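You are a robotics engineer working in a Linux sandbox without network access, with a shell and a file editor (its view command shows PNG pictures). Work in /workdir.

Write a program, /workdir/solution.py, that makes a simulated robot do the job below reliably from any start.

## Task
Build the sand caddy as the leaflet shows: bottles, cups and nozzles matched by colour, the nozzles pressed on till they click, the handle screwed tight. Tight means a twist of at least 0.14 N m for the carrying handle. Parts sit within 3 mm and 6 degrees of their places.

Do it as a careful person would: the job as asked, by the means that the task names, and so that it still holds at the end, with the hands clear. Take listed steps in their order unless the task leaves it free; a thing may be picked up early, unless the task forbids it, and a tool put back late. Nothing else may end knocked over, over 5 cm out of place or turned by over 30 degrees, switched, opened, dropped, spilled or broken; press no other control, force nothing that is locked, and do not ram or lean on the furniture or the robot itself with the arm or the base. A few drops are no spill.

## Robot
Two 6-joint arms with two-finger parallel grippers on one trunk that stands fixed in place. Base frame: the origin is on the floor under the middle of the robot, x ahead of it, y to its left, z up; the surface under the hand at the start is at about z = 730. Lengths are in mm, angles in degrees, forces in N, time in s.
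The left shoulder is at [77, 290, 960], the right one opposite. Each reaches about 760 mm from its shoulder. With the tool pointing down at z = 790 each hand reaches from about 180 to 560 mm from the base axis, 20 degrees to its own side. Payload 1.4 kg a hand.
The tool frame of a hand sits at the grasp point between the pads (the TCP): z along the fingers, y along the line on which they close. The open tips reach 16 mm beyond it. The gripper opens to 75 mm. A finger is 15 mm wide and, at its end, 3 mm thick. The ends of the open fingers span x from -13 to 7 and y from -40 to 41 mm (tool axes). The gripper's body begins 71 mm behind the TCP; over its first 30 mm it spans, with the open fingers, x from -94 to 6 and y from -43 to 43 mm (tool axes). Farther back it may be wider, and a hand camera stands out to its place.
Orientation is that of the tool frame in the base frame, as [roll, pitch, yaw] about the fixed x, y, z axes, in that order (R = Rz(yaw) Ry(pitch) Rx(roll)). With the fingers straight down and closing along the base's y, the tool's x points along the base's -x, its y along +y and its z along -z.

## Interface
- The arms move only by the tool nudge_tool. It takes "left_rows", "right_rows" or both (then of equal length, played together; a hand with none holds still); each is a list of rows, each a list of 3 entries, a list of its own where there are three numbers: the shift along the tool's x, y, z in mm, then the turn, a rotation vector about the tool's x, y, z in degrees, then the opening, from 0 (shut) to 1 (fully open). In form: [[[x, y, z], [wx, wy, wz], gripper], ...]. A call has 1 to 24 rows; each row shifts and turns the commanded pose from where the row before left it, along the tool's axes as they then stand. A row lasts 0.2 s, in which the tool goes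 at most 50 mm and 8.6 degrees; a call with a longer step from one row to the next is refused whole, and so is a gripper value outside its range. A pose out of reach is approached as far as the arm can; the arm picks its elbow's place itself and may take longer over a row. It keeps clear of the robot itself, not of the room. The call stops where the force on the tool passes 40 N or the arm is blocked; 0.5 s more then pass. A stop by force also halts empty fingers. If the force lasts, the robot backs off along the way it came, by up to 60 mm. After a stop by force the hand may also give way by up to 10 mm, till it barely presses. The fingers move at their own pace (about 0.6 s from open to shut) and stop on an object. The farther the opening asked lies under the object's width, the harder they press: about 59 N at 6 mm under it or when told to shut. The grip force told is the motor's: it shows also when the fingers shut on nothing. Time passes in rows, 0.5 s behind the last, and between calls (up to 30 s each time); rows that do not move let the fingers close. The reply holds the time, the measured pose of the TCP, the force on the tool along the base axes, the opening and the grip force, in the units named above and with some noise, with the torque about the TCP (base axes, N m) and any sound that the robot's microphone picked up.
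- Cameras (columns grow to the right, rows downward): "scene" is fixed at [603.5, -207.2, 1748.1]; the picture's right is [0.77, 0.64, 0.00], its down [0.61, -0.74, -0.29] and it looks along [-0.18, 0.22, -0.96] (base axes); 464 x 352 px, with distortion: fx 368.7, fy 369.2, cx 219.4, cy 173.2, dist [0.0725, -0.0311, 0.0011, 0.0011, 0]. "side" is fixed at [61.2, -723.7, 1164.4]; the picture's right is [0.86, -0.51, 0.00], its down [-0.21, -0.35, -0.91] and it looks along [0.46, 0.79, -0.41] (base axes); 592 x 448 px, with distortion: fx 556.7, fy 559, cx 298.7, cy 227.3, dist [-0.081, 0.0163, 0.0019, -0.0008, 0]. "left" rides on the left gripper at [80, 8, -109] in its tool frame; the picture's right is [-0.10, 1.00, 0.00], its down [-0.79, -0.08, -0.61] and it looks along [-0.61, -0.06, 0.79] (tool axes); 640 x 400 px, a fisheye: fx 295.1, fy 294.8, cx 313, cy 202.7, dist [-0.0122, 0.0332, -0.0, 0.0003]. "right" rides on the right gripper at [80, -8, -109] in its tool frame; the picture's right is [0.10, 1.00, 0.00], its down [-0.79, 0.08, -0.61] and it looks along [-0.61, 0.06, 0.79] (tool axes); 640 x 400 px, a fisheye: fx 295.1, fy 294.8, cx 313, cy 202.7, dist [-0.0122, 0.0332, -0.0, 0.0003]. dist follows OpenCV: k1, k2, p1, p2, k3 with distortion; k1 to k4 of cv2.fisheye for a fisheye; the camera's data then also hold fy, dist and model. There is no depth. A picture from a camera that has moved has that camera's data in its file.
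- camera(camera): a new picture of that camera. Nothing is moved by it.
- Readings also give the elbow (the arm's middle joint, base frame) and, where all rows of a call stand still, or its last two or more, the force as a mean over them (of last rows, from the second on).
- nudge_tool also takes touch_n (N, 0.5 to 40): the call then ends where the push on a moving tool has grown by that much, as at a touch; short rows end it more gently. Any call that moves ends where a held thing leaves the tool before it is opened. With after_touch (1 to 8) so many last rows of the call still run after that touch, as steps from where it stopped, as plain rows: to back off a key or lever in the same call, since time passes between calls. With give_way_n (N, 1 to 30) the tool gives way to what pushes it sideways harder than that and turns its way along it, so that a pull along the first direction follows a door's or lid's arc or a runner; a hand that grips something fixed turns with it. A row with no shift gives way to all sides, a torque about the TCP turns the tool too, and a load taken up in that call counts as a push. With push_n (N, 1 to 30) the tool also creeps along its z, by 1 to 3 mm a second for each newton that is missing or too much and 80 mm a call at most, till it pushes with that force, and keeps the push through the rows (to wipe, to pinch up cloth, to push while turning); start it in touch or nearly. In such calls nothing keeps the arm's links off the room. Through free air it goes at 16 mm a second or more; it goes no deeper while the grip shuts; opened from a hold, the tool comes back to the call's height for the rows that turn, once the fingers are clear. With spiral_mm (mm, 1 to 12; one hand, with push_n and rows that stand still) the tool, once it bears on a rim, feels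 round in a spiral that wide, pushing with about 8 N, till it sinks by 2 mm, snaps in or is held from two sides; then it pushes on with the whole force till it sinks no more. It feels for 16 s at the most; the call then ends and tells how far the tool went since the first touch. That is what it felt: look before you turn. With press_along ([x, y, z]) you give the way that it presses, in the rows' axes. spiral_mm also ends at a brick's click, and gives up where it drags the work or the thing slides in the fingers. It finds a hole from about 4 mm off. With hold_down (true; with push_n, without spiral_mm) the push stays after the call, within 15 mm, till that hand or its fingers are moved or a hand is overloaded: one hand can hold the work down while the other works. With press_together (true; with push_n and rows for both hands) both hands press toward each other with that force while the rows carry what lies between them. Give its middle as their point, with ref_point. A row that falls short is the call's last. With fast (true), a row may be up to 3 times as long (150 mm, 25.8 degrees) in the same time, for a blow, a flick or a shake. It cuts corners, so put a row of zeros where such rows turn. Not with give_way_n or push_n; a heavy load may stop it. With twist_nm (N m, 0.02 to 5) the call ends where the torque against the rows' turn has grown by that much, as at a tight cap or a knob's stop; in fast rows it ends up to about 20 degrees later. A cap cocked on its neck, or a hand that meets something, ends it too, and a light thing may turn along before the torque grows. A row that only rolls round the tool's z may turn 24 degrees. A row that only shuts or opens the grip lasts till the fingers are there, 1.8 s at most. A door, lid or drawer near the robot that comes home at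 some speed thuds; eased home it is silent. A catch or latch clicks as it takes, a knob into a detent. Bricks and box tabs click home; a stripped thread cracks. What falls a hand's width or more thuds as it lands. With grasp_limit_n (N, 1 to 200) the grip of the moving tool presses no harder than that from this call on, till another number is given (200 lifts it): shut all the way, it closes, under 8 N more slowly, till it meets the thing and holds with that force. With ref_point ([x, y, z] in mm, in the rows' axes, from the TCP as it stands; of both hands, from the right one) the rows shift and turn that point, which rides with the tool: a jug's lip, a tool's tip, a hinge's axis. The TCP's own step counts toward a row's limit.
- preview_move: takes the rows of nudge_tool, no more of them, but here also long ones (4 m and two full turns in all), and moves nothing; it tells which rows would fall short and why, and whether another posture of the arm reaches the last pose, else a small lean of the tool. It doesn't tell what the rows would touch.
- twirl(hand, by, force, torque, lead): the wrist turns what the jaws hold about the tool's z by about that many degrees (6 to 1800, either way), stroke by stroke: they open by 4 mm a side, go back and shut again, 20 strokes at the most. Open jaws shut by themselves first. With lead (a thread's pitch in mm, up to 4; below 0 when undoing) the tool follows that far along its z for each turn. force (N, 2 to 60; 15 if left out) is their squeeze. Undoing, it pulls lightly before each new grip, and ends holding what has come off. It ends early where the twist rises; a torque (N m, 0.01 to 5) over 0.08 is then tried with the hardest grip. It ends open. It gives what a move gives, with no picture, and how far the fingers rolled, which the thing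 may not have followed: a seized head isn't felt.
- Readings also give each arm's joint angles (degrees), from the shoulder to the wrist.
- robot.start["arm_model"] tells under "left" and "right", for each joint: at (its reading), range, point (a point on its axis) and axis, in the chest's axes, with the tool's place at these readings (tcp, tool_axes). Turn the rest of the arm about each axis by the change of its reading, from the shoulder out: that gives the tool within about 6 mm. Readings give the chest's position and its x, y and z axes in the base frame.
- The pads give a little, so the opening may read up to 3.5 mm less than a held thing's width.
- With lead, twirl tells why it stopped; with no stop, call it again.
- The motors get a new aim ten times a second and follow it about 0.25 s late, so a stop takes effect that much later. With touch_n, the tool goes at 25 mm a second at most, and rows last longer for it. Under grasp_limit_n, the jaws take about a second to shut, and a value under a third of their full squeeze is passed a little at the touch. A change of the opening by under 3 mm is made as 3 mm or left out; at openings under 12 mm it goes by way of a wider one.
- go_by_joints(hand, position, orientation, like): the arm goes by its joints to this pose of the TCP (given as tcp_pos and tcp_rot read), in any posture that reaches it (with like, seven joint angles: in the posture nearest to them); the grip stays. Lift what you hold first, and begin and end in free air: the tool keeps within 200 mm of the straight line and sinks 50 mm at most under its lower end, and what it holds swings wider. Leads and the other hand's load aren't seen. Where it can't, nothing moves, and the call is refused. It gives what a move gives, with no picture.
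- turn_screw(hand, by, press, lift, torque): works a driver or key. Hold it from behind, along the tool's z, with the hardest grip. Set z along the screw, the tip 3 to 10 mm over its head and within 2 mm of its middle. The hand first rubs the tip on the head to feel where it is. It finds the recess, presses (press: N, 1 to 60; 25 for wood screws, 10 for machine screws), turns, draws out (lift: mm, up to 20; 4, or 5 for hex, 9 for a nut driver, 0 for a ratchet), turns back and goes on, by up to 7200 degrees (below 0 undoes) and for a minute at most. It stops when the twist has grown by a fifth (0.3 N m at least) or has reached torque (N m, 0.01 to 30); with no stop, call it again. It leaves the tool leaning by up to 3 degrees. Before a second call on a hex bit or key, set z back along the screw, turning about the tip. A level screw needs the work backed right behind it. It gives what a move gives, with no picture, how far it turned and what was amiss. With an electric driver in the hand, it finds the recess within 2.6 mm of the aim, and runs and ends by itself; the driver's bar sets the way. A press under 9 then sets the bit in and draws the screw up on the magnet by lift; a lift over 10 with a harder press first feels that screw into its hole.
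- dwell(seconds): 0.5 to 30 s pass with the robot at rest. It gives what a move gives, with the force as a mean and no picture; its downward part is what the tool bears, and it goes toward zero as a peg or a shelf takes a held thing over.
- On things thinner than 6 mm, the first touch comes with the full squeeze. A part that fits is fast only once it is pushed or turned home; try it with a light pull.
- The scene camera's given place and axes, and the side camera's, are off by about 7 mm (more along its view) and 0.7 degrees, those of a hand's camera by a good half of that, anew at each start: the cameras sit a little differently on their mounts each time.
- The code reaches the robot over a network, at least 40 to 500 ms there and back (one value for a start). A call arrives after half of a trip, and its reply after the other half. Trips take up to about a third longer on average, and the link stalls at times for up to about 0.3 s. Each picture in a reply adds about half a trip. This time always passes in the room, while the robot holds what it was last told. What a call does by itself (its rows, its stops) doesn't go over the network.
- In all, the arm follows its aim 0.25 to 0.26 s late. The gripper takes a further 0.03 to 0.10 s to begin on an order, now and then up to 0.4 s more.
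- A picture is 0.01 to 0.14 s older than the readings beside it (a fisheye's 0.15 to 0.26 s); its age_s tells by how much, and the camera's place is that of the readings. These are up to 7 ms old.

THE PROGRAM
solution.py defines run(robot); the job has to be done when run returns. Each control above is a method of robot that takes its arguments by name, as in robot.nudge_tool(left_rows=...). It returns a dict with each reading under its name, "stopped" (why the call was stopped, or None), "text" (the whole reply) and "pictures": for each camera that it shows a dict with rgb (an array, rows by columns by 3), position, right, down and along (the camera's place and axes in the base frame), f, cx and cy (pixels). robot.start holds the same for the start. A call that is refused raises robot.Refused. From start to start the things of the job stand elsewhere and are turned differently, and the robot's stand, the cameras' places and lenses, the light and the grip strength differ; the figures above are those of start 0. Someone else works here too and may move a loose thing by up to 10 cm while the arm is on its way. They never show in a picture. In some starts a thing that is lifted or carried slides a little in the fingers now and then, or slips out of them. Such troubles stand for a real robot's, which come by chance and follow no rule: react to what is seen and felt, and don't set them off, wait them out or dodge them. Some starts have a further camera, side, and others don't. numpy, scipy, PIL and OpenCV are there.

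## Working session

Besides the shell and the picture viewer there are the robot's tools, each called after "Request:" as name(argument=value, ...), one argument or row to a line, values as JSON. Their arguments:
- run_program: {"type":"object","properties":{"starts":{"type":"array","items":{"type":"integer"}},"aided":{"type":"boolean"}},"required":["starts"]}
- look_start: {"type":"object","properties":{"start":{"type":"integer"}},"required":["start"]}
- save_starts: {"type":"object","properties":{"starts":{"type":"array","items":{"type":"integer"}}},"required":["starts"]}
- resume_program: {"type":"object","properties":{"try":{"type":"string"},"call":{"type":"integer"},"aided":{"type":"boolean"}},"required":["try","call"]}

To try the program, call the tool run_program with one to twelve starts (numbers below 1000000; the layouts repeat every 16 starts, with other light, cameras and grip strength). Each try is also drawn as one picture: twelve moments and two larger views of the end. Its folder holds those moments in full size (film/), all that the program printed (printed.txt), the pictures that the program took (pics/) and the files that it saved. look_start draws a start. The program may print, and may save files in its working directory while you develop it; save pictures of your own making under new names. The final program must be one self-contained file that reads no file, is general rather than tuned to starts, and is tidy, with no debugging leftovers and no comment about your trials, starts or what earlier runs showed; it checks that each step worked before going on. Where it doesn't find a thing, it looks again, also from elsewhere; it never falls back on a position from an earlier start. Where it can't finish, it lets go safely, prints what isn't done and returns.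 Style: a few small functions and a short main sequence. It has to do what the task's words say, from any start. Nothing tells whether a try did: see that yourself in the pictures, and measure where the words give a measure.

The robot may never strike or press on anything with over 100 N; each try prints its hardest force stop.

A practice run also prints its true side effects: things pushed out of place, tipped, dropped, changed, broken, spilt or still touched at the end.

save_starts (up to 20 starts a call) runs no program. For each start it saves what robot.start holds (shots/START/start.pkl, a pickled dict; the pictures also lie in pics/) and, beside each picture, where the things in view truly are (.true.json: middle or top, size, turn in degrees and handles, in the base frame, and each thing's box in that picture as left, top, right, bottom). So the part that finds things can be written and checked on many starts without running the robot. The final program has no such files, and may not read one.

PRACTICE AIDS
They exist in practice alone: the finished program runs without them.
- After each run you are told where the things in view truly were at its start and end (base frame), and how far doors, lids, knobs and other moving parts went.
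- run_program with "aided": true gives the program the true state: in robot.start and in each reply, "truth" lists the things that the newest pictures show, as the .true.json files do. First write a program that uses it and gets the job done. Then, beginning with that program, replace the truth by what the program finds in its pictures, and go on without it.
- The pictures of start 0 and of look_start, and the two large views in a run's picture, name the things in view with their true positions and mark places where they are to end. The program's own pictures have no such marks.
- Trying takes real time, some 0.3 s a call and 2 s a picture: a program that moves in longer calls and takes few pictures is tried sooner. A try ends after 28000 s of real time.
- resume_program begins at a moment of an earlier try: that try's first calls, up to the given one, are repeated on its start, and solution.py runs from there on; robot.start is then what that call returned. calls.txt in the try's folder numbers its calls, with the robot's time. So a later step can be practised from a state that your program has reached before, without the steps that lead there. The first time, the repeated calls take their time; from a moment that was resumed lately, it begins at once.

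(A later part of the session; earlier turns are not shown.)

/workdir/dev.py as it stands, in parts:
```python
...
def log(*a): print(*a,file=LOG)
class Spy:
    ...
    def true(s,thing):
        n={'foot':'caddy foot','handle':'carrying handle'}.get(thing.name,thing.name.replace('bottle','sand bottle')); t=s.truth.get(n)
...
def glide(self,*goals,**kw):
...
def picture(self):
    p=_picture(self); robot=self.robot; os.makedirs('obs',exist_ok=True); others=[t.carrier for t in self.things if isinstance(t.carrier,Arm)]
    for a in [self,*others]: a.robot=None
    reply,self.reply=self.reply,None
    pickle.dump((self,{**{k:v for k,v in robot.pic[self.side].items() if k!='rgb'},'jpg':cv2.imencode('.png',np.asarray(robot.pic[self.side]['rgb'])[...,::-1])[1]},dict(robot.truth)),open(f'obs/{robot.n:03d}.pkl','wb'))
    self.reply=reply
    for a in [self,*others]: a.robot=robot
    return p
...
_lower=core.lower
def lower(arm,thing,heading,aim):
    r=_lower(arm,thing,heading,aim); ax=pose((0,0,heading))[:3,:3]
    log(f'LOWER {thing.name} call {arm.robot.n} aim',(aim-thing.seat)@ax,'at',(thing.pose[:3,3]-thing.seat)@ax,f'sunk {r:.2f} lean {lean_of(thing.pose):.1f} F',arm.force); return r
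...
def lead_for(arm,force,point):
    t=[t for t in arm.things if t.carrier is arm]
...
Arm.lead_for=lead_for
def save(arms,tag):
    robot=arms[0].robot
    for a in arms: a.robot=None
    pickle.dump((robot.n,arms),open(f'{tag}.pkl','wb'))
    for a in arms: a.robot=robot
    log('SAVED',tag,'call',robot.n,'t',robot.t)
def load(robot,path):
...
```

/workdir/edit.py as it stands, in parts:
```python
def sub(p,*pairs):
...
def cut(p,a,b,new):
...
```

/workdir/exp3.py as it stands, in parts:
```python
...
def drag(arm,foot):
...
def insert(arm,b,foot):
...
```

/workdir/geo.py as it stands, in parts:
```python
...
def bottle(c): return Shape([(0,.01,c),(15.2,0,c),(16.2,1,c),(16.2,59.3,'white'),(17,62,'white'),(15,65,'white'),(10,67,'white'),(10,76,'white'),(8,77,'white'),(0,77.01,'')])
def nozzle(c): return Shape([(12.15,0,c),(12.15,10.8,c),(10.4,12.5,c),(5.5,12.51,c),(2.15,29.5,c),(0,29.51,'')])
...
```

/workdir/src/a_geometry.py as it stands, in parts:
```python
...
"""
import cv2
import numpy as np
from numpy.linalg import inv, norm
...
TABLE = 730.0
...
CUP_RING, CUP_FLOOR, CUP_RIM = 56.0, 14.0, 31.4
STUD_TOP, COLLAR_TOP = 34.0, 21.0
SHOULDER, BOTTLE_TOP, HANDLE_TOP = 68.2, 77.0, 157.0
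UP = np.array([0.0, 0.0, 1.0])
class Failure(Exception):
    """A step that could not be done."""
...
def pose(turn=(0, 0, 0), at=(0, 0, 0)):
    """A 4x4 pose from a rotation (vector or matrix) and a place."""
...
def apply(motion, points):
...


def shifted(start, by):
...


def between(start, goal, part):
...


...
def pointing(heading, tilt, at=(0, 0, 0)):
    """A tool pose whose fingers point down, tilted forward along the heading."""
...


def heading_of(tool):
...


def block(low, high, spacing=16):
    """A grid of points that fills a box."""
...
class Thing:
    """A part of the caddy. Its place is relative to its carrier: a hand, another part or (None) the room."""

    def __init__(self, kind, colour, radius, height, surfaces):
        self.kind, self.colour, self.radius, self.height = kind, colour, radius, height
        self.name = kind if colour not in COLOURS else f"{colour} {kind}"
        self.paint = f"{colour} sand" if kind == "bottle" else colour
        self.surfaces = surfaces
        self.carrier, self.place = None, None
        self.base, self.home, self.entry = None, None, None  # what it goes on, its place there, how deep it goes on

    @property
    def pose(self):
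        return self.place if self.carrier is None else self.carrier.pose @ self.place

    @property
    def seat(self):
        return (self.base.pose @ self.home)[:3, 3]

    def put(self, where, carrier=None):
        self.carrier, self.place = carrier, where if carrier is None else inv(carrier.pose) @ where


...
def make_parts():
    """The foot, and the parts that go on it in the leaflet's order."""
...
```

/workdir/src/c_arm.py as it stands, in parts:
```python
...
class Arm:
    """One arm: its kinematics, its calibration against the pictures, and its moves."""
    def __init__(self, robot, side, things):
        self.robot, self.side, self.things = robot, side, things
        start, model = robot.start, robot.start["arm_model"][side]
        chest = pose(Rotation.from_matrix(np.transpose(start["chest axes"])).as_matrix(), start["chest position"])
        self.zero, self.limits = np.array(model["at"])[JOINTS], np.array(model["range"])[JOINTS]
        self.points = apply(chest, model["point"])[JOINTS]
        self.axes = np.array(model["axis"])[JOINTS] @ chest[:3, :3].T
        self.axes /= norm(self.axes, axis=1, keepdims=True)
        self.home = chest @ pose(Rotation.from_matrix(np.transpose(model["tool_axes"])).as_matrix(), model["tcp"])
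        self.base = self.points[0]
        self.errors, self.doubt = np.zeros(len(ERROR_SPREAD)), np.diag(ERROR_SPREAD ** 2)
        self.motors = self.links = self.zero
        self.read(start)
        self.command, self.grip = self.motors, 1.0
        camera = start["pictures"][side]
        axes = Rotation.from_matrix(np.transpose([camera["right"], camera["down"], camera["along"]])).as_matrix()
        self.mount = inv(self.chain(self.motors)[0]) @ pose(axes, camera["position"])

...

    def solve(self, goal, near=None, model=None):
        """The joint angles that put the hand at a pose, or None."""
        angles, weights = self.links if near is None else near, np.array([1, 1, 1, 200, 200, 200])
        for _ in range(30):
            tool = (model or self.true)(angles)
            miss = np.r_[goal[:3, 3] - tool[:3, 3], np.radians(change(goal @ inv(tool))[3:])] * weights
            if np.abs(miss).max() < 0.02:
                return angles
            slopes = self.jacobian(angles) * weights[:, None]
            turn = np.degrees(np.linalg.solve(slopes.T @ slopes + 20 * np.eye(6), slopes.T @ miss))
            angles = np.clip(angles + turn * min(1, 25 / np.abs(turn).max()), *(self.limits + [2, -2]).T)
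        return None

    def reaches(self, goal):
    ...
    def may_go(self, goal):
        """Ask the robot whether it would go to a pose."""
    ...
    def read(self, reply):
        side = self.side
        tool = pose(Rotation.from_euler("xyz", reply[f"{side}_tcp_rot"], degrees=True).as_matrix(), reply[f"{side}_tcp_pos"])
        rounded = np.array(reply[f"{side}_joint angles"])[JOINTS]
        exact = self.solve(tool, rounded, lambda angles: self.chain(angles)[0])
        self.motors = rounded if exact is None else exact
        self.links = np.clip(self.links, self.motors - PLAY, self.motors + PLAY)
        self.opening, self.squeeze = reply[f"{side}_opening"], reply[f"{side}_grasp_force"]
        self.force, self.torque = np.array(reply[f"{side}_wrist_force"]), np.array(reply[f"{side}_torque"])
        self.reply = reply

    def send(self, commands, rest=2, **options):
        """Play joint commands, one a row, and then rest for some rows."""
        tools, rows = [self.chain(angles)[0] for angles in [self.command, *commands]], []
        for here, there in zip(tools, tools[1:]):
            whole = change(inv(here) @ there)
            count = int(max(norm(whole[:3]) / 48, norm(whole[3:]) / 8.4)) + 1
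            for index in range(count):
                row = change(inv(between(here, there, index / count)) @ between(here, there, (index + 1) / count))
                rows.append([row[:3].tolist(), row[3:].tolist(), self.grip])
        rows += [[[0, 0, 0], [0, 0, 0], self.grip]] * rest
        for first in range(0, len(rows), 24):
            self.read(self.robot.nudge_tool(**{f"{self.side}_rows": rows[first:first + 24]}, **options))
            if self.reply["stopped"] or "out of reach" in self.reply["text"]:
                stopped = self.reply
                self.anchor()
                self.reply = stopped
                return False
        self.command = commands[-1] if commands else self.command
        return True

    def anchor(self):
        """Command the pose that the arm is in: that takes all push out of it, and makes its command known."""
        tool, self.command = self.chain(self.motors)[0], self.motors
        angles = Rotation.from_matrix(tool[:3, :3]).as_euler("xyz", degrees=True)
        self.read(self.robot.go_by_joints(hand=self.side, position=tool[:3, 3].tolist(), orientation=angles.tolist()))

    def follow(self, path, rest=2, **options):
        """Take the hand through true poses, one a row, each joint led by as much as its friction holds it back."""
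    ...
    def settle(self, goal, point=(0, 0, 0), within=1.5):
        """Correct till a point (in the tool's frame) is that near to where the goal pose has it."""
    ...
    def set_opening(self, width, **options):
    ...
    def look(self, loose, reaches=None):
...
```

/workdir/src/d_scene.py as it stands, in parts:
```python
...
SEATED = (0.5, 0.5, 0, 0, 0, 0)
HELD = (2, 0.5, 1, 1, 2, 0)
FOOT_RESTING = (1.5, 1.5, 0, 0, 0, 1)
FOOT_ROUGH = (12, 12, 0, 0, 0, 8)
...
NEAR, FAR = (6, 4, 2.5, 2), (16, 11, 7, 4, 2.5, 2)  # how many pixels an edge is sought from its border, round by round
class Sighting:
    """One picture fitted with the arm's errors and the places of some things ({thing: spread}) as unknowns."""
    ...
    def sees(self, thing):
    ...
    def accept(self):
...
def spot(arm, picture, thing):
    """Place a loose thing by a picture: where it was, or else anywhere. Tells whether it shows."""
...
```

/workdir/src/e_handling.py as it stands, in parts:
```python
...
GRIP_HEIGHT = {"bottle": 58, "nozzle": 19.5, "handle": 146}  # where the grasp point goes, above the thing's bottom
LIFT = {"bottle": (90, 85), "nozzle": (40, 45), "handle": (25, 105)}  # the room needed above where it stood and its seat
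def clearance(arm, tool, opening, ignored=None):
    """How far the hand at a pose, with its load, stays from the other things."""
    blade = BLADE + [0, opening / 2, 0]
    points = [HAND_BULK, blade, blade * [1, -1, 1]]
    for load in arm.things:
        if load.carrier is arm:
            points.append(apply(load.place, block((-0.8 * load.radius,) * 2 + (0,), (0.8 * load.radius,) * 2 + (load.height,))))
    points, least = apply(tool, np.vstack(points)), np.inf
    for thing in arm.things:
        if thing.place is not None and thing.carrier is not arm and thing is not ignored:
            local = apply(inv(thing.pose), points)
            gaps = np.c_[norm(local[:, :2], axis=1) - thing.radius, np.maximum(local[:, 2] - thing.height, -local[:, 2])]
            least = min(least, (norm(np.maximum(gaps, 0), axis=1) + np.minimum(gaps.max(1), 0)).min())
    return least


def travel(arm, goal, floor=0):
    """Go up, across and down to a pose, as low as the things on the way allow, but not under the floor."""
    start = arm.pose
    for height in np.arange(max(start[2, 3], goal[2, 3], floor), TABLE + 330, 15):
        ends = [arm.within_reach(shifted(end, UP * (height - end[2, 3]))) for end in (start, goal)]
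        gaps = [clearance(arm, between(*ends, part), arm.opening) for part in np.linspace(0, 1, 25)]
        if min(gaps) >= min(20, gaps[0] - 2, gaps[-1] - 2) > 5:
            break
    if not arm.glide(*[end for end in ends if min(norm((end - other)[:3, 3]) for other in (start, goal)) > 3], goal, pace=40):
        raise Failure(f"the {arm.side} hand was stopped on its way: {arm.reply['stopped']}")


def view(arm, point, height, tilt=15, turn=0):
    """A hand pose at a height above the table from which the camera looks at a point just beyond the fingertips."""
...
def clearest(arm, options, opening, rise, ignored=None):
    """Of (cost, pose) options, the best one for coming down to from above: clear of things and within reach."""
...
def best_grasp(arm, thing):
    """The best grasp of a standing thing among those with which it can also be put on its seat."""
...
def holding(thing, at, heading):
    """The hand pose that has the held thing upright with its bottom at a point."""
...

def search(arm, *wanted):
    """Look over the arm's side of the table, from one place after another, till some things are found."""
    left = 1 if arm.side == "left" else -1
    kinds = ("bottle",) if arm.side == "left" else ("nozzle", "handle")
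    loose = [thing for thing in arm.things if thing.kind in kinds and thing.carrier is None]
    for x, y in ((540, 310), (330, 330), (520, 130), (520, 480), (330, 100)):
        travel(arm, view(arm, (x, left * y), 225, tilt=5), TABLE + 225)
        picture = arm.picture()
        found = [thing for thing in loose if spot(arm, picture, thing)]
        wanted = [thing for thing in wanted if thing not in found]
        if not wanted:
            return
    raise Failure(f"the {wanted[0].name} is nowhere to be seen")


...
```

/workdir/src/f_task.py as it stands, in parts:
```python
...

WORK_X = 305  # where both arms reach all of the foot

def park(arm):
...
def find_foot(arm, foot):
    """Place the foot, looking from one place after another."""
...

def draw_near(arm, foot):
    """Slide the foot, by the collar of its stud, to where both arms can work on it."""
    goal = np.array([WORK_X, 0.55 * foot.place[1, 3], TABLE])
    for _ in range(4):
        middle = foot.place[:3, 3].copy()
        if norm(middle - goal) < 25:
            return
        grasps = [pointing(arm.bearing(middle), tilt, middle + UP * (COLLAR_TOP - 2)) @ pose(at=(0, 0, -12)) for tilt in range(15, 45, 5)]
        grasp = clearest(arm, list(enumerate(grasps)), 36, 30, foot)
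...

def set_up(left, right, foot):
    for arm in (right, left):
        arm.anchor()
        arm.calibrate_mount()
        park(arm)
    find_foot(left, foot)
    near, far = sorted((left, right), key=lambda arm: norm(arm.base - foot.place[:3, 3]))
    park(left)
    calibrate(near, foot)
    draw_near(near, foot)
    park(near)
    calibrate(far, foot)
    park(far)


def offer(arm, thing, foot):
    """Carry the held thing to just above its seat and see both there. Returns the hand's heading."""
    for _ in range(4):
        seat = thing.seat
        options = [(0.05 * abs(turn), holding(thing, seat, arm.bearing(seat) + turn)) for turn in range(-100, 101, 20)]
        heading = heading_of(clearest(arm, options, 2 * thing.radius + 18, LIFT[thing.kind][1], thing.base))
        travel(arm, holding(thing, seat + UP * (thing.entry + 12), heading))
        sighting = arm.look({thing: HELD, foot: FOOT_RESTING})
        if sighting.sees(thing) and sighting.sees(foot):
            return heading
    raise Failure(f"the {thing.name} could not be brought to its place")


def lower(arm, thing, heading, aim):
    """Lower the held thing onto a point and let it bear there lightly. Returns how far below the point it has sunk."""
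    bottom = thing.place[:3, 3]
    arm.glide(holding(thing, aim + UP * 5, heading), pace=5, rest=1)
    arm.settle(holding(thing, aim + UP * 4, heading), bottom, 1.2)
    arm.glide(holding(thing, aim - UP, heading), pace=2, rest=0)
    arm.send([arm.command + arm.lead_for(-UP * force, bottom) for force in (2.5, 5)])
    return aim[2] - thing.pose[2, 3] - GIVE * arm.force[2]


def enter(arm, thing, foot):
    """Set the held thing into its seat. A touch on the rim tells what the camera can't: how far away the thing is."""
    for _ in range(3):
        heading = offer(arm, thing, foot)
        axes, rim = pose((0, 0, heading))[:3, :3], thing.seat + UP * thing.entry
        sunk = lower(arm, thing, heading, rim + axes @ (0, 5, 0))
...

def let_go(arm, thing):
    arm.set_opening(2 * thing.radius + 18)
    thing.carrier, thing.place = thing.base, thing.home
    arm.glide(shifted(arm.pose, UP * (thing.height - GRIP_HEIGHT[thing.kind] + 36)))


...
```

```bash
cd /workdir && grep -v '^left_\|^chest\|glide' runs/020_start0/dev.txt
```

```text
shut 14 call 554 t 757.8 at [  0.76  -0.14 145.3 ] head 90.5 F [ 1.4  1.2 -0.7] T [ 0.   -0.01  0.01] lead [-0.39  0.14 -0.12] open 33.3 14.0
turn call 555 t 759.8 at [  1.46   1.32 145.11] head 66.7 F [0.1 0.1 0. ] T [0.02 0.01 0.16] lead [-0.26  0.49  1.72] open 33.3 14.6
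turn call 556 t 761.8 at [  0.85  -0.15 144.55] head 42.0 F [-0.5 -0.6  0.3] T [0.05 0.05 0.29] lead [0.14 0.68 2.03] open 33.0 14.4
turn call 558 t 764.0 at [  0.17  -0.61 144.25] head 17.2 F [ 0.1 -1.5  0.1] T [0.06 0.01 0.26] lead [0.37 0.37 2.21] open 33.3 15.6 true ([322.0, 26.0, 829.0], -36.0, 0, [750.0, 907.0]) ([322.0, 26.0, 747.0], 26.0)
shut 18 call 565 t 775.8 at [  0.29   0.83 145.47] head 90.5 F [1.2 1.2 0.4] T [-0.02  0.09  0.04] lead [-0.14 -0.07  0.13] open 33.3 16.3
turn call 566 t 777.7 at [  1.18   1.62 145.08] head 66.8 F [0.9 0.5 0.4] T [0.   0.12 0.27] lead [0.1  0.46 1.74] open 33.0 15.7
turn call 567 t 779.7 at [  0.86   0.04 144.78] head 42.0 F [-0.7 -1.4  0.5] T [0.   0.07 0.25] lead [0.25 0.58 1.98] open 33.0 15.6
turn call 569 t 781.9 at [  0.45  -0.51 144.53] head 17.4 F [-0.1  0.9  1.9] T [ 0.04 -0.02  0.29] lead [0.36 0.49 2.36] open 33.3 16.1 true ([322.0, 26.0, 829.0], -36.0, 0, [750.0, 907.0]) ([322.0, 26.0, 747.0], 26.0)
shut 24 call 577 t 794.4 at [  0.71   0.78 146.07] head 90.3 F [-0.6 -0.3 -0.5] T [ 0.01 -0.01  0.05] lead [0.26 0.01 0.06] open 33.0 20.3
turn call 578 t 796.4 at [  1.69   2.01 146.02] head 67.1 F [ 0.2 -0.4  0.5] T [-0.02  0.08  0.26] lead [-0.25  0.3   1.96] open 33.0 20.8
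turn call 579 t 798.6 at [  1.56   0.53 145.43] head 42.2 F [-0.1 -0.8  1.3] T [0.04 0.08 0.29] lead [0.26 0.58 2.19] open 33.0 20.0
turn call 581 t 800.8 at [  0.06  -0.71 144.93] head 17.9 F [-0.2 -1.3  0. ] T [0.05 0.02 0.38] lead [0.62 0.47 2.8 ] open 33.0 20.3 true ([322.0, 26.0, 829.0], -36.0, 0, [750.0, 907.0]) ([322.0, 26.0, 747.0], 26.0)
shut 32 call 589 t 813.1 at [  0.48   1.34 147.56] head 90.6 F [-0.4 -1.1 -1. ] T [0.   0.08 0.05] lead [-0.06 -0.44 -0.06] open 33.0 28.7
turn call 590 t 815.1 at [  1.82   2.88 147.2 ] head 68.2 F [1.1 0.9 2.9] T [-0.1   0.21  0.43] lead [-0.36  0.41  3.  ] open 33.0 29.2
turn call 591 t 817.2 at [  5.07   3.79 146.67] head 42.6 F [-1.4 -0.8  0.6] T [0.03 0.05 0.42] lead [0.97 0.57 2.64] open 32.7 28.1
turn call 593 t 819.4 at [ 11.06   3.96 146.27] head 14.9 F [ 0.5 -0.8  1.2] T [0.02 0.07 0.09] lead [ 2.64 -0.94  0.42] open 28.4 26.9 true ([322.0, 26.0, 829.0], -36.0, 0, [750.0, 907.0]) ([322.0, 26.0, 747.0], 26.0)
shut 45 call 600 t 830.5 at [  0.54   0.02 145.33] head 90.5 F [0.7 1.  0.8] T [-0.03  0.03  0.03] lead [-0.54 -0.04 -0.02] open 32.7 40.8
turn call 601 t 832.5 at [  2.02   3.07 145.25] head 68.7 F [ 1.7  1.4 -1. ] T [0.02 0.21 0.5 ] lead [0.38 0.63 3.51] open 33.0 41.0
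turn call 602 t 834.5 at [  6.27   5.15 145.11] head 43.6 F [-0.3 -1.2  0.4] T [0.03 0.06 0.55] lead [2.23 0.78 3.61] open 32.3 39.1
   !! 603 nudge_tool stopped in row 8 (right hand): the held thing left the tool; the commanded pose is now the measured one ['stopped in row 8 (right hand): the held thing left the tool; the commanded pose is now the measured one']
turn call 605 t 837.5 at [ 23.46   8.24 147.83] head 14.1 F [ 0.1  0.  -0.1] T [ 0.   -0.04 -0.01] lead [ 0.83 -0.33  0.05] open 0.0 45.0 true ([322.0, 26.0, 829.0], -36.0, 0, [750.0, 907.0]) ([322.0, 26.0, 747.0], 26.0)
```

```bash
cd /workdir && cat > /tmp/e.py <<'E'
import sys; sys.path.insert(0,'/workdir')
from edit import *
sub('a_geometry.py',('STUD_TOP, COLLAR_TOP = 34.0, 21.0','STUD_TOP, COLLAR_TOP, THREAD = 34.0, 20.0, 4.0'))
sub('c_arm.py',
('''        self.motors = self.links = self.zero
''','''        self.motors = self.links = self.zero
        self.clicked = False
'''),
('''        self.reply = reply

''','''        self.clicked |= "snap" in reply["text"] or "click" in reply["text"]

'''),
('''        """Play joint commands, one a row, and then rest for some rows."""''','''        """Play joint commands, one a row, and then rest for some rows. Tells whether they ran without a stop."""'''),
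('''            self.read(self.robot.nudge_tool(**{f"{self.side}_rows": rows[first:first + 24]}, **options))
            if self.reply["stopped"] or "out of reach" in self.reply["text"]:
                stopped = self.reply
                self.anchor()
                self.reply = stopped
                return False
''','''            reply = self.robot.nudge_tool(**{f"{self.side}_rows": rows[first:first + 24]}, **options)
            self.read(reply)
            if reply["stopped"] or "out of reach" in reply["text"]:
                self.anchor()
                return False
'''),
('''    def solve(self, goal''','''    @property
    def load(self):
        return next((thing for thing in self.things if thing.carrier is self), None)

    def grips(self, width):
        return abs(self.opening - width) < 5

    def solve(self, goal'''),
('''        self.read(self.robot.go_by_joints(hand=self.side, position=tool[:3, 3].tolist(), orientation=angles.tolist()))
''','''        with suppress(self.robot.Refused):
            self.read(self.robot.go_by_joints(hand=self.side, position=tool[:3, 3].tolist(), orientation=angles.tolist()))
'''))
sub('a_geometry.py',('import cv2\n','from contextlib import suppress\n\nimport cv2\n'))
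sub('d_scene.py',('''FOOT_RESTING =''','''SLID = (5, 1, 5, 2, 8, 0)
FOOT_RESTING ='''))
sub('e_handling.py',
('''    for load in arm.things:
        if load.carrier is arm:
            points.append(apply(load.place, block((-0.8 * load.radius,) * 2 + (0,), (0.8 * load.radius,) * 2 + (load.height,))))
''','''    if arm.load:
        half = 0.8 * arm.load.radius
        points.append(apply(arm.load.place, block((-half, -half, 0), (half, half, arm.load.height))))
'''),
('''raise Failure(f"the {arm.side} hand was stopped on its way: {arm.reply['stopped']}")''','''raise Failure(f"the {arm.side} hand was stopped on its way")'''))
cut('e_handling.py','def search(',None,'''def loose_things(arm):
    """The parts on an arm's side that are still to be put on."""
    kinds = ("bottle",) if arm.side == "left" else ("nozzle", "handle")
    return [thing for thing in arm.things if thing.kind in kinds and thing.carrier is None]


def search(arm, *wanted):
    """Look over the arm's side of the table, from one place after another, till some things are found."""
    left = 1 if arm.side == "left" else -1
    for x, y in ((540, 310), (330, 330), (520, 130), (520, 480), (330, 100)):
        travel(arm, view(arm, (x, left * y), 225, tilt=5), TABLE + 225)
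        picture = arm.picture()
        found = [thing for thing in loose_things(arm) if spot(arm, picture, thing)]
        wanted = [thing for thing in wanted if thing not in found]
        if not wanted:
            return
    raise Failure(f"the {wanted[0].name} is nowhere to be seen")


def take(arm, thing):
    """Pick a thing up."""
    for _ in range(5):
        if thing.place is None:
            search(arm, thing)
        grasp, planned = best_grasp(arm, thing), thing.pose
        arm.grip = (2 * thing.radius + 18) / 75
        travel(arm, shifted(grasp, UP * (thing.height - GRIP_HEIGHT[thing.kind] + 32)))
        if not spot(arm, arm.picture(), thing):
            thing.place = None
        elif norm((thing.pose - planned)[:3, 3]) < 12:
            grasp = shifted(grasp, (thing.pose - planned)[:3, 3])
            arm.glide(grasp, pace=15)
            arm.settle(grasp, within=2.5)
            arm.set_opening(0)
            if arm.grips(2 * thing.radius):
                thing.stood = thing.pose[:3, 3]
                thing.put(pose((0, 0, heading_of(arm.pose)), thing.stood), arm)
                thing.place[1, 3] = 0
                arm.glide(shifted(arm.pose, UP * 25), pace=10, rest=0)
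                return
            arm.set_opening(2 * thing.radius + 18)
    raise Failure(f"the {thing.name} could not be taken")


def let_go(arm, thing, where, carrier=None):
    arm.set_opening(2 * thing.radius + 18)
    thing.carrier, thing.place = carrier, where
    arm.glide(shifted(arm.pose, UP * (thing.height - GRIP_HEIGHT[thing.kind] + 36)))


def put_back(arm, thing):
    """Set the held thing down where it was taken from."""
    heading = heading_of(clearest(arm, headings(arm, thing, thing.stood), 2 * thing.radius + 18, 25))
    travel(arm, holding(thing, thing.stood + UP * 20, heading))
    arm.glide(holding(thing, thing.stood - UP, heading), pace=4)
    let_go(arm, thing, pose(at=thing.stood))


''')
sub('e_handling.py',('''def loose_things(''','''def headings(arm, thing, at):
    """The hand poses, with their costs, that have the held thing upright at a point."""
    return [(0.05 * abs(turn), holding(thing, at, arm.bearing(at) + turn)) for turn in range(-100, 101, 20)]


def loose_things('''))
sub('a_geometry.py',('''        self.carrier, self.place = None, None
''','''        self.carrier, self.place, self.stood = None, None, None
'''))
cut('f_task.py','def draw_near(','def set_up(','''def drag(arm, foot, goal):
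    """Slide the gripped foot toward a point, as far as the hand can go."""
    foot.put(foot.pose, arm)
    grasp, start = arm.pose, foot.pose[:3, 3]
    for _ in range(10):
        way, come = (goal - foot.pose[:3, 3]) * [1, 1, 0], (foot.pose[:3, 3] - start) * [1, 1, 0]
        ahead = [shifted(grasp, come + way * min(1, length / norm(way))) for length in (60, 40, 20)]
        ahead = [tool for tool in ahead if arm.reaches(tool) and arm.may_go(tool)]
        if norm(way) < 8 or not ahead or not arm.grips(COLLAR_WIDTH):
            break
        lead = arm.command - arm.links
        arm.send([arm.solve(between(arm.pose, ahead[0], part)) + lead for part in (0.25, 0.5, 0.75, 1)], rest=1)
    arm.anchor()
    foot.put(pose((0, 0, heading_of(foot.pose)), (*foot.pose[:2, 3], TABLE)))


def draw_near(arm, foot):
    """Take the foot by the collar of its stud and bring it to where both arms can work on it."""
    goal = np.array([WORK_X, 0.55 * foot.place[1, 3], TABLE])
    for _ in range(5):
        middle = foot.place[:3, 3].copy()
        if norm(middle - goal) < 25:
            return
        grasps = [pointing(arm.bearing(middle), tilt, middle + UP * (COLLAR_TOP - 1)) @ pose(at=(0, 0, -12)) for tilt in range(15, 45, 5)]
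        grasp = clearest(arm, list(enumerate(grasps)), 36, 30, foot)
        arm.grip = 36 / 75
        travel(arm, shifted(grasp, UP * 30))
        if arm.look({foot: FOOT_RESTING}).sees(foot):
            grasp = shifted(grasp, foot.place[:3, 3] - middle)
            arm.glide(grasp, pace=12)
            arm.settle(grasp)
            arm.set_opening(0)
            drag(arm, foot, goal)
            arm.set_opening(36)
            arm.glide(shifted(arm.pose, UP * 60))
        find_foot(arm, foot)
    raise Failure("the foot could not be drawn near")


''')
sub('a_geometry.py',('STUD_TOP, COLLAR_TOP, THREAD = 34.0, 20.0, 4.0','STUD_TOP, COLLAR_TOP, COLLAR_WIDTH, THREAD = 34.0, 20.0, 22.0, 4.0'))
sub('f_task.py',('WORK_X = 305  # where both arms reach all of the foot','''WORK_X = 310  # where both arms reach all of the foot
UPRIGHT_WRIST = 10.4  # the tilt that puts the wrist right above the grasp point
TIGHT = 0.17  # N m over the twist of the freely turning handle'''))
cut('f_task.py','def offer(','def lower(','''def offer(arm, thing, foot):
    """Carry the held thing to just above its seat, checking both on the way. Returns the hand's heading."""
    for _ in range(4):
        seat = thing.seat
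        heading = heading_of(clearest(arm, headings(arm, thing, seat), 2 * thing.radius + 18, LIFT[thing.kind][1], thing.base))
        for height in (LIFT[thing.kind][1], thing.entry + 12):
            travel(arm, holding(thing, thing.seat + UP * height, heading))
            if not sees_both(arm, thing, foot):
                break
        else:
            return heading
        find_foot(arm, foot)
    raise Failure(f"the {thing.name} could not be brought to its place")


def sees_both(arm, thing, foot):
    """Place the held thing and the foot by one picture."""
    if not arm.grips(2 * thing.radius):
        raise Failure(f"the {thing.name} has slipped out of the fingers")
    picture = arm.picture()
    sightings = [Sighting(arm, picture, {thing: HELD, foot: FOOT_RESTING}), Sighting(arm, picture, {thing: SLID, foot: FOOT_RESTING}, FAR)]
    sighting = sightings[int(sightings[1].match[thing] > sightings[0].match[thing] + 0.1)]
    if sighting.sees(foot):
        sighting.accept()
    return sighting.sees(thing) and sighting.sees(foot)


''')
cut('f_task.py','def let_go(',None,'''def slide_in(arm, thing, foot, short=0):
    """Enter the held thing and slide it down till it is at most so far short of its seat."""
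    heading = enter(arm, thing, foot)
    arm.glide(holding(thing, thing.seat + UP * (short - 3), heading), pace=4)
    if (thing.pose[:3, 3] - thing.seat)[2] > short + 3:
        arm.glide(holding(thing, thing.seat + UP * (thing.entry + 12), heading), pace=4)
        raise Failure(f"the {thing.name} doesn't slide down")


def seat_bottle(arm, bottle, foot):
    slide_in(arm, bottle, foot)
    let_go(arm, bottle, bottle.home, foot)
    arm.look({bottle: SEATED, foot: FOOT_RESTING})


def press_nozzle(arm, nozzle, foot):
    heading = enter(arm, nozzle, foot)
    arm.clicked = False
    for force in (10, 16, 21, 26, 30, 34):
        arm.send([arm.links + arm.lead_for(-UP * force, nozzle.place[:3, 3])], rest=3)
        if arm.clicked:
            arm.glide(holding(nozzle, nozzle.seat, heading), pace=2)
            let_go(arm, nozzle, nozzle.home, nozzle.base)
            arm.look({nozzle: (1, 1, 3, 2, 2, 0), foot: FOOT_RESTING})
            nozzle.place = nozzle.home
            return
    arm.glide(holding(nozzle, nozzle.seat + UP * (nozzle.entry + 12), heading), pace=4)
    raise Failure(f"the {nozzle.name} doesn't click")


def swing(arm, point, turn):
    """Turn the hand about the vertical through a point, to a heading so far from the arm's bearing."""
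    bearing = arm.bearing(point)
    now = (heading_of(arm.pose) - bearing + 180) % 360 - 180
    turns = np.linspace(now, turn, int(abs(turn - now) / 7.6) + 2)[1:]
    if not arm.follow([pointing(bearing + angle, UPRIGHT_WRIST, point) for angle in turns]):
        raise Failure("the hand was stopped in a stroke")
    return pointing(bearing + turn, UPRIGHT_WRIST, point)


def tighten(arm, handle):
    """Turn the handle, stroke by stroke, till its twist has risen. The grip is light enough to slip then."""
    knob, twists = apply(handle.pose, UP * (GRIP_HEIGHT["handle"] - 3)), []
    for squeeze in (20, 20, 20, 20, 20, 20, 20, 23, 26, 26):
        arm.settle(swing(arm, knob, 90))
        arm.set_opening(0, grasp_limit_n=squeeze)
        arm.send([], rest=3)
        for turn in (45, 0, -45, -90):
            swing(arm, knob - 2 * UP, turn)
            twists.append(arm.torque[2])
            if twists[-1] - np.median(twists) > TIGHT:
                return swing(arm, knob - 2 * UP, turn - 8) is not None
        arm.set_opening(2 * handle.radius + 18)
    return False


def screw_handle(arm, handle, foot):
    slide_in(arm, handle, foot, THREAD)
    arm.set_opening(2 * handle.radius + 18)
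    handle.carrier, handle.place = foot, shifted(handle.home, UP * THREAD / 2)
    tight = tighten(arm, handle)
    let_go(arm, handle, handle.home, foot)
    arm.look({handle: (1, 1, 3, 2, 2, 0), foot: FOOT_RESTING})
    if not tight:
        raise Failure("the handle doesn't get tight")


def put_on(arm, thing, foot):
    """Take a part and fix it in its place, beginning again after a mishap."""
    fix = {"bottle": seat_bottle, "nozzle": press_nozzle, "handle": screw_handle}[thing.kind]
    for _ in range(5):
        try:
            if thing.carrier is None:
                take(arm, thing)
            return fix(arm, thing, foot)
        except (Failure, arm.robot.Refused) as trouble:
            print(f"Trying again: {trouble}")
            if thing.carrier is thing.base:
                raise
            if not arm.grips(2 * thing.radius):
                thing.put(None)
    raise Failure(f"the {thing.name} could not be put on")


def withdraw(arm):
    """Put back what the hand still holds, and take the hand out of the way."""
    with suppress(Failure, arm.robot.Refused):
        if arm.load:
            put_back(arm, arm.load)
        park(arm)


def run(robot):
    foot, bottles, nozzles, handle = make_parts()
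    things = [foot, *bottles, *nozzles, handle]
    left, right = Arm(robot, "left", things), Arm(robot, "right", things)
    try:
        set_up(left, right, foot)
        for arm, parts in ((left, bottles), (right, [*nozzles, handle])):
            search(arm, *parts)
            for part in parts:
                put_on(arm, part, foot)
            park(arm)
        print("The sand caddy is built.")
    except (Failure, robot.Refused) as trouble:
        withdraw(left)
        withdraw(right)
        print(f"Stopped: {trouble}. Not put on:", ", ".join(part.name for part in things[1:] if part.carrier is not part.base) or "none")
''')
E
python3 /tmp/e.py && python3 build.py && python3 - <<'E'
import re
s=open('/workdir/dev.py').read()
s=s.replace("    reply,self.reply=self.reply,None\n","").replace("    self.reply=reply\n","")
s=s.replace("def save(arms,tag):","""_put_on=core.put_on; ARMS=[]
_arm_init=Arm.__init__
def arm_init(self,*a): _arm_init(self,*a); ARMS.append(self)
Arm.__init__=arm_init
def put_on(arm,thing,foot):
    save(ARMS,'before_'+thing.name.replace(' ','_')); r=_put_on(arm,thing,foot); log('PLACED',thing.name,'call',arm.robot.n,'t',arm.robot.t,arm.robot.true(thing),'base',arm.robot.true(thing.base)); return r
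core.put_on=put_on
_swing=core.swing
def swing(arm,point,turn):
    r=_swing(arm,point,turn); log('SWING',turn,'call',arm.robot.n,'miss',arm.pose[:3,3]-point,'F',arm.force,'T',arm.torque,'open',arm.opening,arm.squeeze); return r
core.swing=swing
_print=print
def cprint(*a): _print(*a); log('PRINT',*a)
core.print=cprint
def save(arms,tag):""")
s=s.replace("    for a in arms: a.robot=robot\n    f,B,N,H","    for a in arms: a.robot=robot; a.clicked=False\n    ARMS[:]=arms\n    f,B,N,H")
open('/workdir/dev.py','w').write(s)
E
cat > full.py <<'E'
from dev import *
def run(robot): core.run(Spy(robot))
E
echo "import sys; sys.path.insert(0,'/workdir')
from full import run" > solution.py; python3 -c "import core"
```

```text
(no output)
```

Request:
run_program(
  starts=[1,2,3],
  aided=true,
)

```text
start 1: the program ran to its end; ended at 284 s after 244 calls; force stops 0; side effects: none; picture: runs/021_start1/film.png
truly, at the start (base frame, mm): caddy foot middle [526.0, -56.0, 747.0], turned 85.0 degrees; red sand bottle middle [562.0, 167.0, 772.0], turned -137.0 degrees; yellow sand bottle middle [551.0, 354.0, 772.0], turned -62.0 degrees; green sand bottle middle [558.0, 261.0, 772.0], turned -87.0 degrees; blue sand bottle middle [453.0, 319.0, 772.0], turned 74.0 degrees; purple sand bottle middle [475.0, 210.0, 772.0], turned -62.0 degrees; red nozzle middle [553.0, -314.0, 749.0], turned -90.0 degrees; yellow nozzle middle [467.0, -401.0, 749.0], turned -90.0 degrees; green nozzle middle [468.0, -231.0, 749.0], turned -90.0 degrees; blue nozzle middle [469.0, -315.0, 749.0], turned -90.0 degrees; purple nozzle middle [551.0, -229.0, 749.0], turned -90.0 degrees; carrying handle middle [553.0, -409.0, 812.0], turned -90.0 degrees; nozzle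 tray middle [513.0, -319.0, 738.0], turned -90.0 degrees; bottle tray middle [516.0, 258.0, 737.0], turned -87.0 degrees
truly, at the end (base frame, mm): caddy foot middle [316.0, 0.0, 747.0], turned 74.0 degrees; red sand bottle middle [562.0, 167.0, 772.0], turned -137.0 degrees; yellow sand bottle middle [545.0, 255.0, 751.0], turned 28.0 degrees; green sand bottle middle [282.0, 45.0, 782.0], turned -110.0 degrees; blue sand bottle middle [263.0, -18.0, 782.0], turned 16.0 degrees; purple sand bottle middle [318.0, -55.0, 782.0], turned -103.0 degrees; red nozzle middle [553.0, -314.0, 749.0], turned -90.0 degrees; yellow nozzle middle [467.0, -401.0, 749.0], turned -90.0 degrees; green nozzle middle [468.0, -231.0, 749.0], turned -90.0 degrees; blue nozzle middle [469.0, -315.0, 749.0], turned -90.0 degrees; purple nozzle middle [551.0, -229.0, 749.0], turned -90.0 degrees; carrying handle middle [553.0, -409.0, 812.0], turned -90.0 degrees; nozzle tray middle [513.0, -319.0, 738.0], turned -90.0 degrees; bottle tray middle [516.0, 258.0, 737.0], turned -87.0 degrees
Trying again: the left hand was stopped on its way
Trying again: the yellow bottle is nowhere to be seen
Trying again: the yellow bottle is nowhere to be seen
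Trying again: the yellow bottle is nowhere to be seen
Trying again: the yellow bottle is nowhere to be seen
Stopped: the yellow bottle could not be put on. Not put on: yellow bottle, red bottle, purple nozzle, blue nozzle, green nozzle, yellow nozzle, red nozzle, handle

start 2: the program ran to its end; ended at 669 s after 488 calls; force stops 0; side effects: none; picture: runs/021_start2/film.png
truly, at the start (base frame, mm): caddy foot middle [474.0, 110.0, 747.0], turned -103.0 degrees; red sand bottle middle [499.0, 322.0, 772.0], turned -139.0 degrees; yellow sand bottle middle [495.0, 510.0, 772.0], turned -64.0 degrees; green sand bottle middle [499.0, 416.0, 772.0], turned -89.0 degrees; blue sand bottle middle [438.0, 436.0, 772.0], turned -85.0 degrees; purple sand bottle middle [414.0, 369.0, 772.0], turned -64.0 degrees; red nozzle middle [501.0, -143.0, 749.0], turned -91.0 degrees; yellow nozzle middle [414.0, -229.0, 749.0], turned -91.0 degrees; green nozzle middle [417.0, -59.0, 749.0], turned -91.0 degrees; blue nozzle middle [417.0, -143.0, 749.0], turned -91.0 degrees; purple nozzle middle [500.0, -58.0, 749.0], turned -91.0 degrees; carrying handle middle [500.0, -238.0, 812.0], turned -91.0 degrees; nozzle tray middle [461.0, -148.0, 738.0], turned -91.0 degrees; bottle tray middle [457.0, 416.0, 737.0], turned -89.0 degrees; caddy leaflet middle [711.0, 130.0, 863.0], turned -91.0 degrees; batik mat middle [681.0, -192.0, 754.0], its own corners [[761.0, -151.0, 731.0], [679.0, -290.0, 733.0], [738.0, -240.0, 754.0], [622.0, -124.0, 731.0]], 22% lying open
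truly, at the end (base frame, mm): caddy foot middle [316.0, 66.0, 747.0], turned -105.0 degrees; red sand bottle middle [262.0, 81.0, 782.0], turned 69.0 degrees; yellow sand bottle middle [285.0, 19.0, 782.0], turned -162.0 degrees; green sand bottle middle [350.0, 22.0, 782.0], turned -169.0 degrees; blue sand bottle middle [368.0, 86.0, 782.0], turned -120.0 degrees; purple sand bottle middle [312.0, 121.0, 782.0], turned -111.0 degrees; red nozzle middle [262.0, 81.0, 827.0], turned -68.0 degrees; yellow nozzle middle [285.0, 19.0, 827.0], turned -27.0 degrees; green nozzle middle [350.0, 22.0, 827.0], turned -77.0 degrees; blue nozzle middle [368.0, 86.0, 827.0], turned -62.0 degrees; purple nozzle middle [312.0, 121.0, 827.0], turned -60.0 degrees; carrying handle middle [316.0, 66.0, 829.0], turned -44.0 degrees; bottle tray middle [457.0, 416.0, 737.0], turned -89.0 degrees; nozzle tray middle [461.0, -148.0, 738.0], turned -91.0 degrees
The sand caddy is built.

start 3: the program ran to its end; ended at 777 s after 587 calls; force stops 0; side effects: none; picture: runs/021_start3/film.png
truly, at the start (base frame, mm): caddy foot middle [491.0, 37.0, 747.0], turned -93.0 degrees; red sand bottle middle [557.0, 235.0, 772.0], turned -139.0 degrees; yellow sand bottle middle [554.0, 423.0, 772.0], turned -64.0 degrees; green sand bottle middle [558.0, 329.0, 772.0], turned -89.0 degrees; blue sand bottle middle [333.0, 336.0, 768.0], turned 150.0 degrees; purple sand bottle middle [472.0, 282.0, 772.0], turned -64.0 degrees; red nozzle middle [544.0, -227.0, 749.0], turned -92.0 degrees; yellow nozzle middle [455.0, -312.0, 749.0], turned -92.0 degrees; green nozzle middle [461.0, -142.0, 749.0], turned -92.0 degrees; blue nozzle middle [460.0, -226.0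, 749.0], turned -92.0 degrees; purple nozzle middle [544.0, -142.0, 749.0], turned -92.0 degrees; carrying handle middle [541.0, -322.0, 812.0], turned -92.0 degrees; bottle tray middle [516.0, 329.0, 737.0], turned -89.0 degrees; nozzle tray middle [504.0, -231.0, 738.0], turned -92.0 degrees
truly, at the end (base frame, mm): caddy foot middle [321.0, 21.0, 747.0], turned -88.0 degrees; red sand bottle middle [265.0, 20.0, 782.0], turned 92.0 degrees; yellow sand bottle middle [305.0, -32.0, 782.0], turned -133.0 degrees; green sand bottle middle [367.0, -10.0, 782.0], turned -139.0 degrees; blue sand bottle middle [366.0, 56.0, 782.0], turned 103.0 degrees; purple sand bottle middle [302.0, 74.0, 782.0], turned -106.0 degrees; red nozzle middle [265.0, 20.0, 828.0], turned -86.0 degrees; yellow nozzle middle [305.0, -32.0, 828.0], turned -43.0 degrees; green nozzle middle [367.0, -10.0, 827.0], turned -70.0 degrees; blue nozzle middle [366.0, 56.0, 827.0], turned -74.0 degrees; purple nozzle middle [302.0, 74.0, 828.0], turned -52.0 degrees; carrying handle middle [321.0, 21.0, 829.0], turned -39.0 degrees; bottle tray middle [516.0, 329.0, 737.0], turned -89.0 degrees; nozzle tray middle [504.0, -231.0, 738.0], turned -92.0 degrees
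The sand caddy is built.
```

```bash
cd /workdir; ls runs | tail -4; for d in runs/021*; do echo $d; grep 'PLACED\|PRINT\|!!' $d/dev.txt | grep -v 'every row'; done
```

```text
020_start0
021_start1
021_start2
021_start3
runs/021_start1
   !! 32 nudge_tool stopped in row 5 (right hand): the held thing left the tool; the commanded pose is now the measured one ['stopped in row 5 (right hand): the held thing left the tool; the commanded pose is now the measured one']
PLACED purple bottle call 123 t 134.3 ([318.0, -55.0, 782.0], -103.0, 0, [744.0, 821.0]) base ([316.0, 0.0, 747.0], 74.0, 0, [730.0, 764.0])
PLACED blue bottle call 156 t 172.2 ([263.0, -18.0, 782.0], 16.0, 0, [744.0, 821.0]) base ([316.0, 0.0, 747.0], 74.0, 0, [730.0, 764.0])
PLACED green bottle call 189 t 209.8 ([282.0, 45.0, 782.0], -110.0, 0, [744.0, 821.0]) base ([316.0, 0.0, 747.0], 74.0, 0, [730.0, 764.0])
   !! 201 nudge_tool stopped in row 6 (left hand): the held thing left the tool; the commanded pose is now the measured one ['stopped in row 6 (left hand): the held thing left the tool; the commanded pose is now the measured one']
PRINT Trying again: the left hand was stopped on its way
PRINT Trying again: the yellow bottle is nowhere to be seen
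PRINT Trying again: the yellow bottle is nowhere to be seen
PRINT Trying again: the yellow bottle is nowhere to be seen
PRINT Trying again: the yellow bottle is nowhere to be seen
PRINT Stopped: the yellow bottle could not be put on. Not put on: yellow bottle, red bottle, purple nozzle, blue nozzle, green nozzle, yellow nozzle, red nozzle, handle
runs/021_start2
PLACED purple bottle call 94 t 113.8 ([312.0, 122.0, 782.0], -111.0, 0, [744.0, 821.0]) base ([316.0, 66.0, 747.0], -105.0, 0, [730.0, 764.0])
PLACED blue bottle call 120 t 145.3 ([367.0, 86.0, 782.0], -120.0, 0, [744.0, 821.0]) base ([316.0, 66.0, 747.0], -105.0, 0, [730.0, 764.0])
PLACED green bottle call 150 t 183.0 ([351.0, 23.0, 782.0], -168.0, 0, [744.0, 821.0]) base ([316.0, 66.0, 747.0], -105.0, 0, [730.0, 764.0])
PLACED yellow bottle call 179 t 221.4 ([285.0, 20.0, 782.0], -162.0, 0, [744.0, 821.0]) base ([316.0, 66.0, 747.0], -105.0, 0, [730.0, 764.0])
PLACED red bottle call 209 t 261.8 ([261.0, 81.0, 782.0], 69.0, 0, [744.0, 821.0]) base ([316.0, 66.0, 747.0], -105.0, 0, [730.0, 764.0])
   !! 240 nudge_tool None ['heard: snap']
PLACED purple nozzle call 244 t 310.1 ([312.0, 121.0, 827.0], -60.0, 0, [812.0, 843.0]) base ([312.0, 121.0, 782.0], -111.0, 0, [744.0, 821.0])
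   !! 273 nudge_tool None ['heard: snap']
PLACED blue nozzle call 277 t 349.7 ([368.0, 86.0, 827.0], -62.0, 0, [812.0, 843.0]) base ([368.0, 86.0, 782.0], -120.0, 0, [744.0, 821.0])
   !! 305 nudge_tool None ['heard: snap']
PLACED green nozzle call 309 t 387.2 ([350.0, 22.0, 827.0], -77.0, 0, [812.0, 843.0]) base ([350.0, 22.0, 782.0], -169.0, 0, [744.0, 821.0])
   !! 345 nudge_tool None ['heard: snap']
PLACED yellow nozzle call 349 t 438.0 ([285.0, 19.0, 827.0], -27.0, 0, [812.0, 843.0]) base ([285.0, 19.0, 782.0], -162.0, 0, [744.0, 821.0])
   !! 376 nudge_tool None ['heard: snap']
PLACED red nozzle call 380 t 476.1 ([262.0, 81.0, 827.0], -68.0, 0, [812.0, 843.0]) base ([262.0, 81.0, 782.0], 69.0, 0, [744.0, 821.0])
PLACED handle call 487 t 664.8 ([316.0, 66.0, 829.0], -44.0, 0, [750.0, 907.0]) base ([316.0, 66.0, 747.0], -105.0, 0, [730.0, 764.0])
PRINT The sand caddy is built.
runs/021_start3
PLACED purple bottle call 101 t 114.7 ([302.0, 75.0, 782.0], -106.0, 0, [744.0, 821.0]) base ([321.0, 21.0, 747.0], -88.0, 0, [730.0, 764.0])
PLACED blue bottle call 131 t 150.0 ([365.0, 57.0, 782.0], 103.0, 0, [744.0, 821.0]) base ([321.0, 21.0, 747.0], -88.0, 0, [730.0, 764.0])
PLACED green bottle call 162 t 187.2 ([367.0, -9.0, 782.0], -139.0, 0, [744.0, 821.0]) base ([321.0, 21.0, 747.0], -88.0, 0, [730.0, 764.0])
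PLACED yellow bottle call 197 t 231.4 ([305.0, -32.0, 782.0], -133.0, 0, [744.0, 821.0]) base ([321.0, 21.0, 747.0], -88.0, 0, [730.0, 764.0])
PLACED red bottle call 225 t 267.3 ([265.0, 20.0, 782.0], 93.0, 0, [744.0, 821.0]) base ([321.0, 21.0, 747.0], -88.0, 0, [730.0, 764.0])
   !! 304 nudge_tool None ['heard: snap']
PLACED purple nozzle call 308 t 369.3 ([302.0, 74.0, 827.0], -52.0, 0, [812.0, 843.0]) base ([302.0, 74.0, 782.0], -106.0, 0, [744.0, 821.0])
   !! 361 nudge_tool None ['heard: snap']
PLACED blue nozzle call 365 t 437.2 ([366.0, 56.0, 827.0], -74.0, 0, [812.0, 843.0]) base ([366.0, 56.0, 782.0], 103.0, 0, [744.0, 821.0])
   !! 405 nudge_tool None ['heard: snap']
PLACED green nozzle call 409 t 488.7 ([367.0, -10.0, 827.0], -70.0, 0, [812.0, 843.0]) base ([367.0, -10.0, 782.0], -139.0, 0, [744.0, 821.0])
   !! 433 nudge_tool None ['heard: snap']
PLACED yellow nozzle call 437 t 522.9 ([305.0, -33.0, 828.0], -43.0, 0, [812.0, 844.0]) base ([305.0, -33.0, 782.0], -133.0, 0, [744.0, 821.0])
   !! 462 nudge_tool None ['heard: snap']
PLACED red nozzle call 466 t 559.2 ([265.0, 20.0, 828.0], -86.0, 1, [812.0, 844.0]) base ([265.0, 20.0, 782.0], 92.0, 0, [744.0, 821.0])
PLACED handle call 586 t 773.2 ([321.0, 21.0, 829.0], -39.0, 0, [750.0, 907.0]) base ([321.0, 21.0, 747.0], -88.0, 0, [730.0, 764.0])
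PRINT The sand caddy is built.
```

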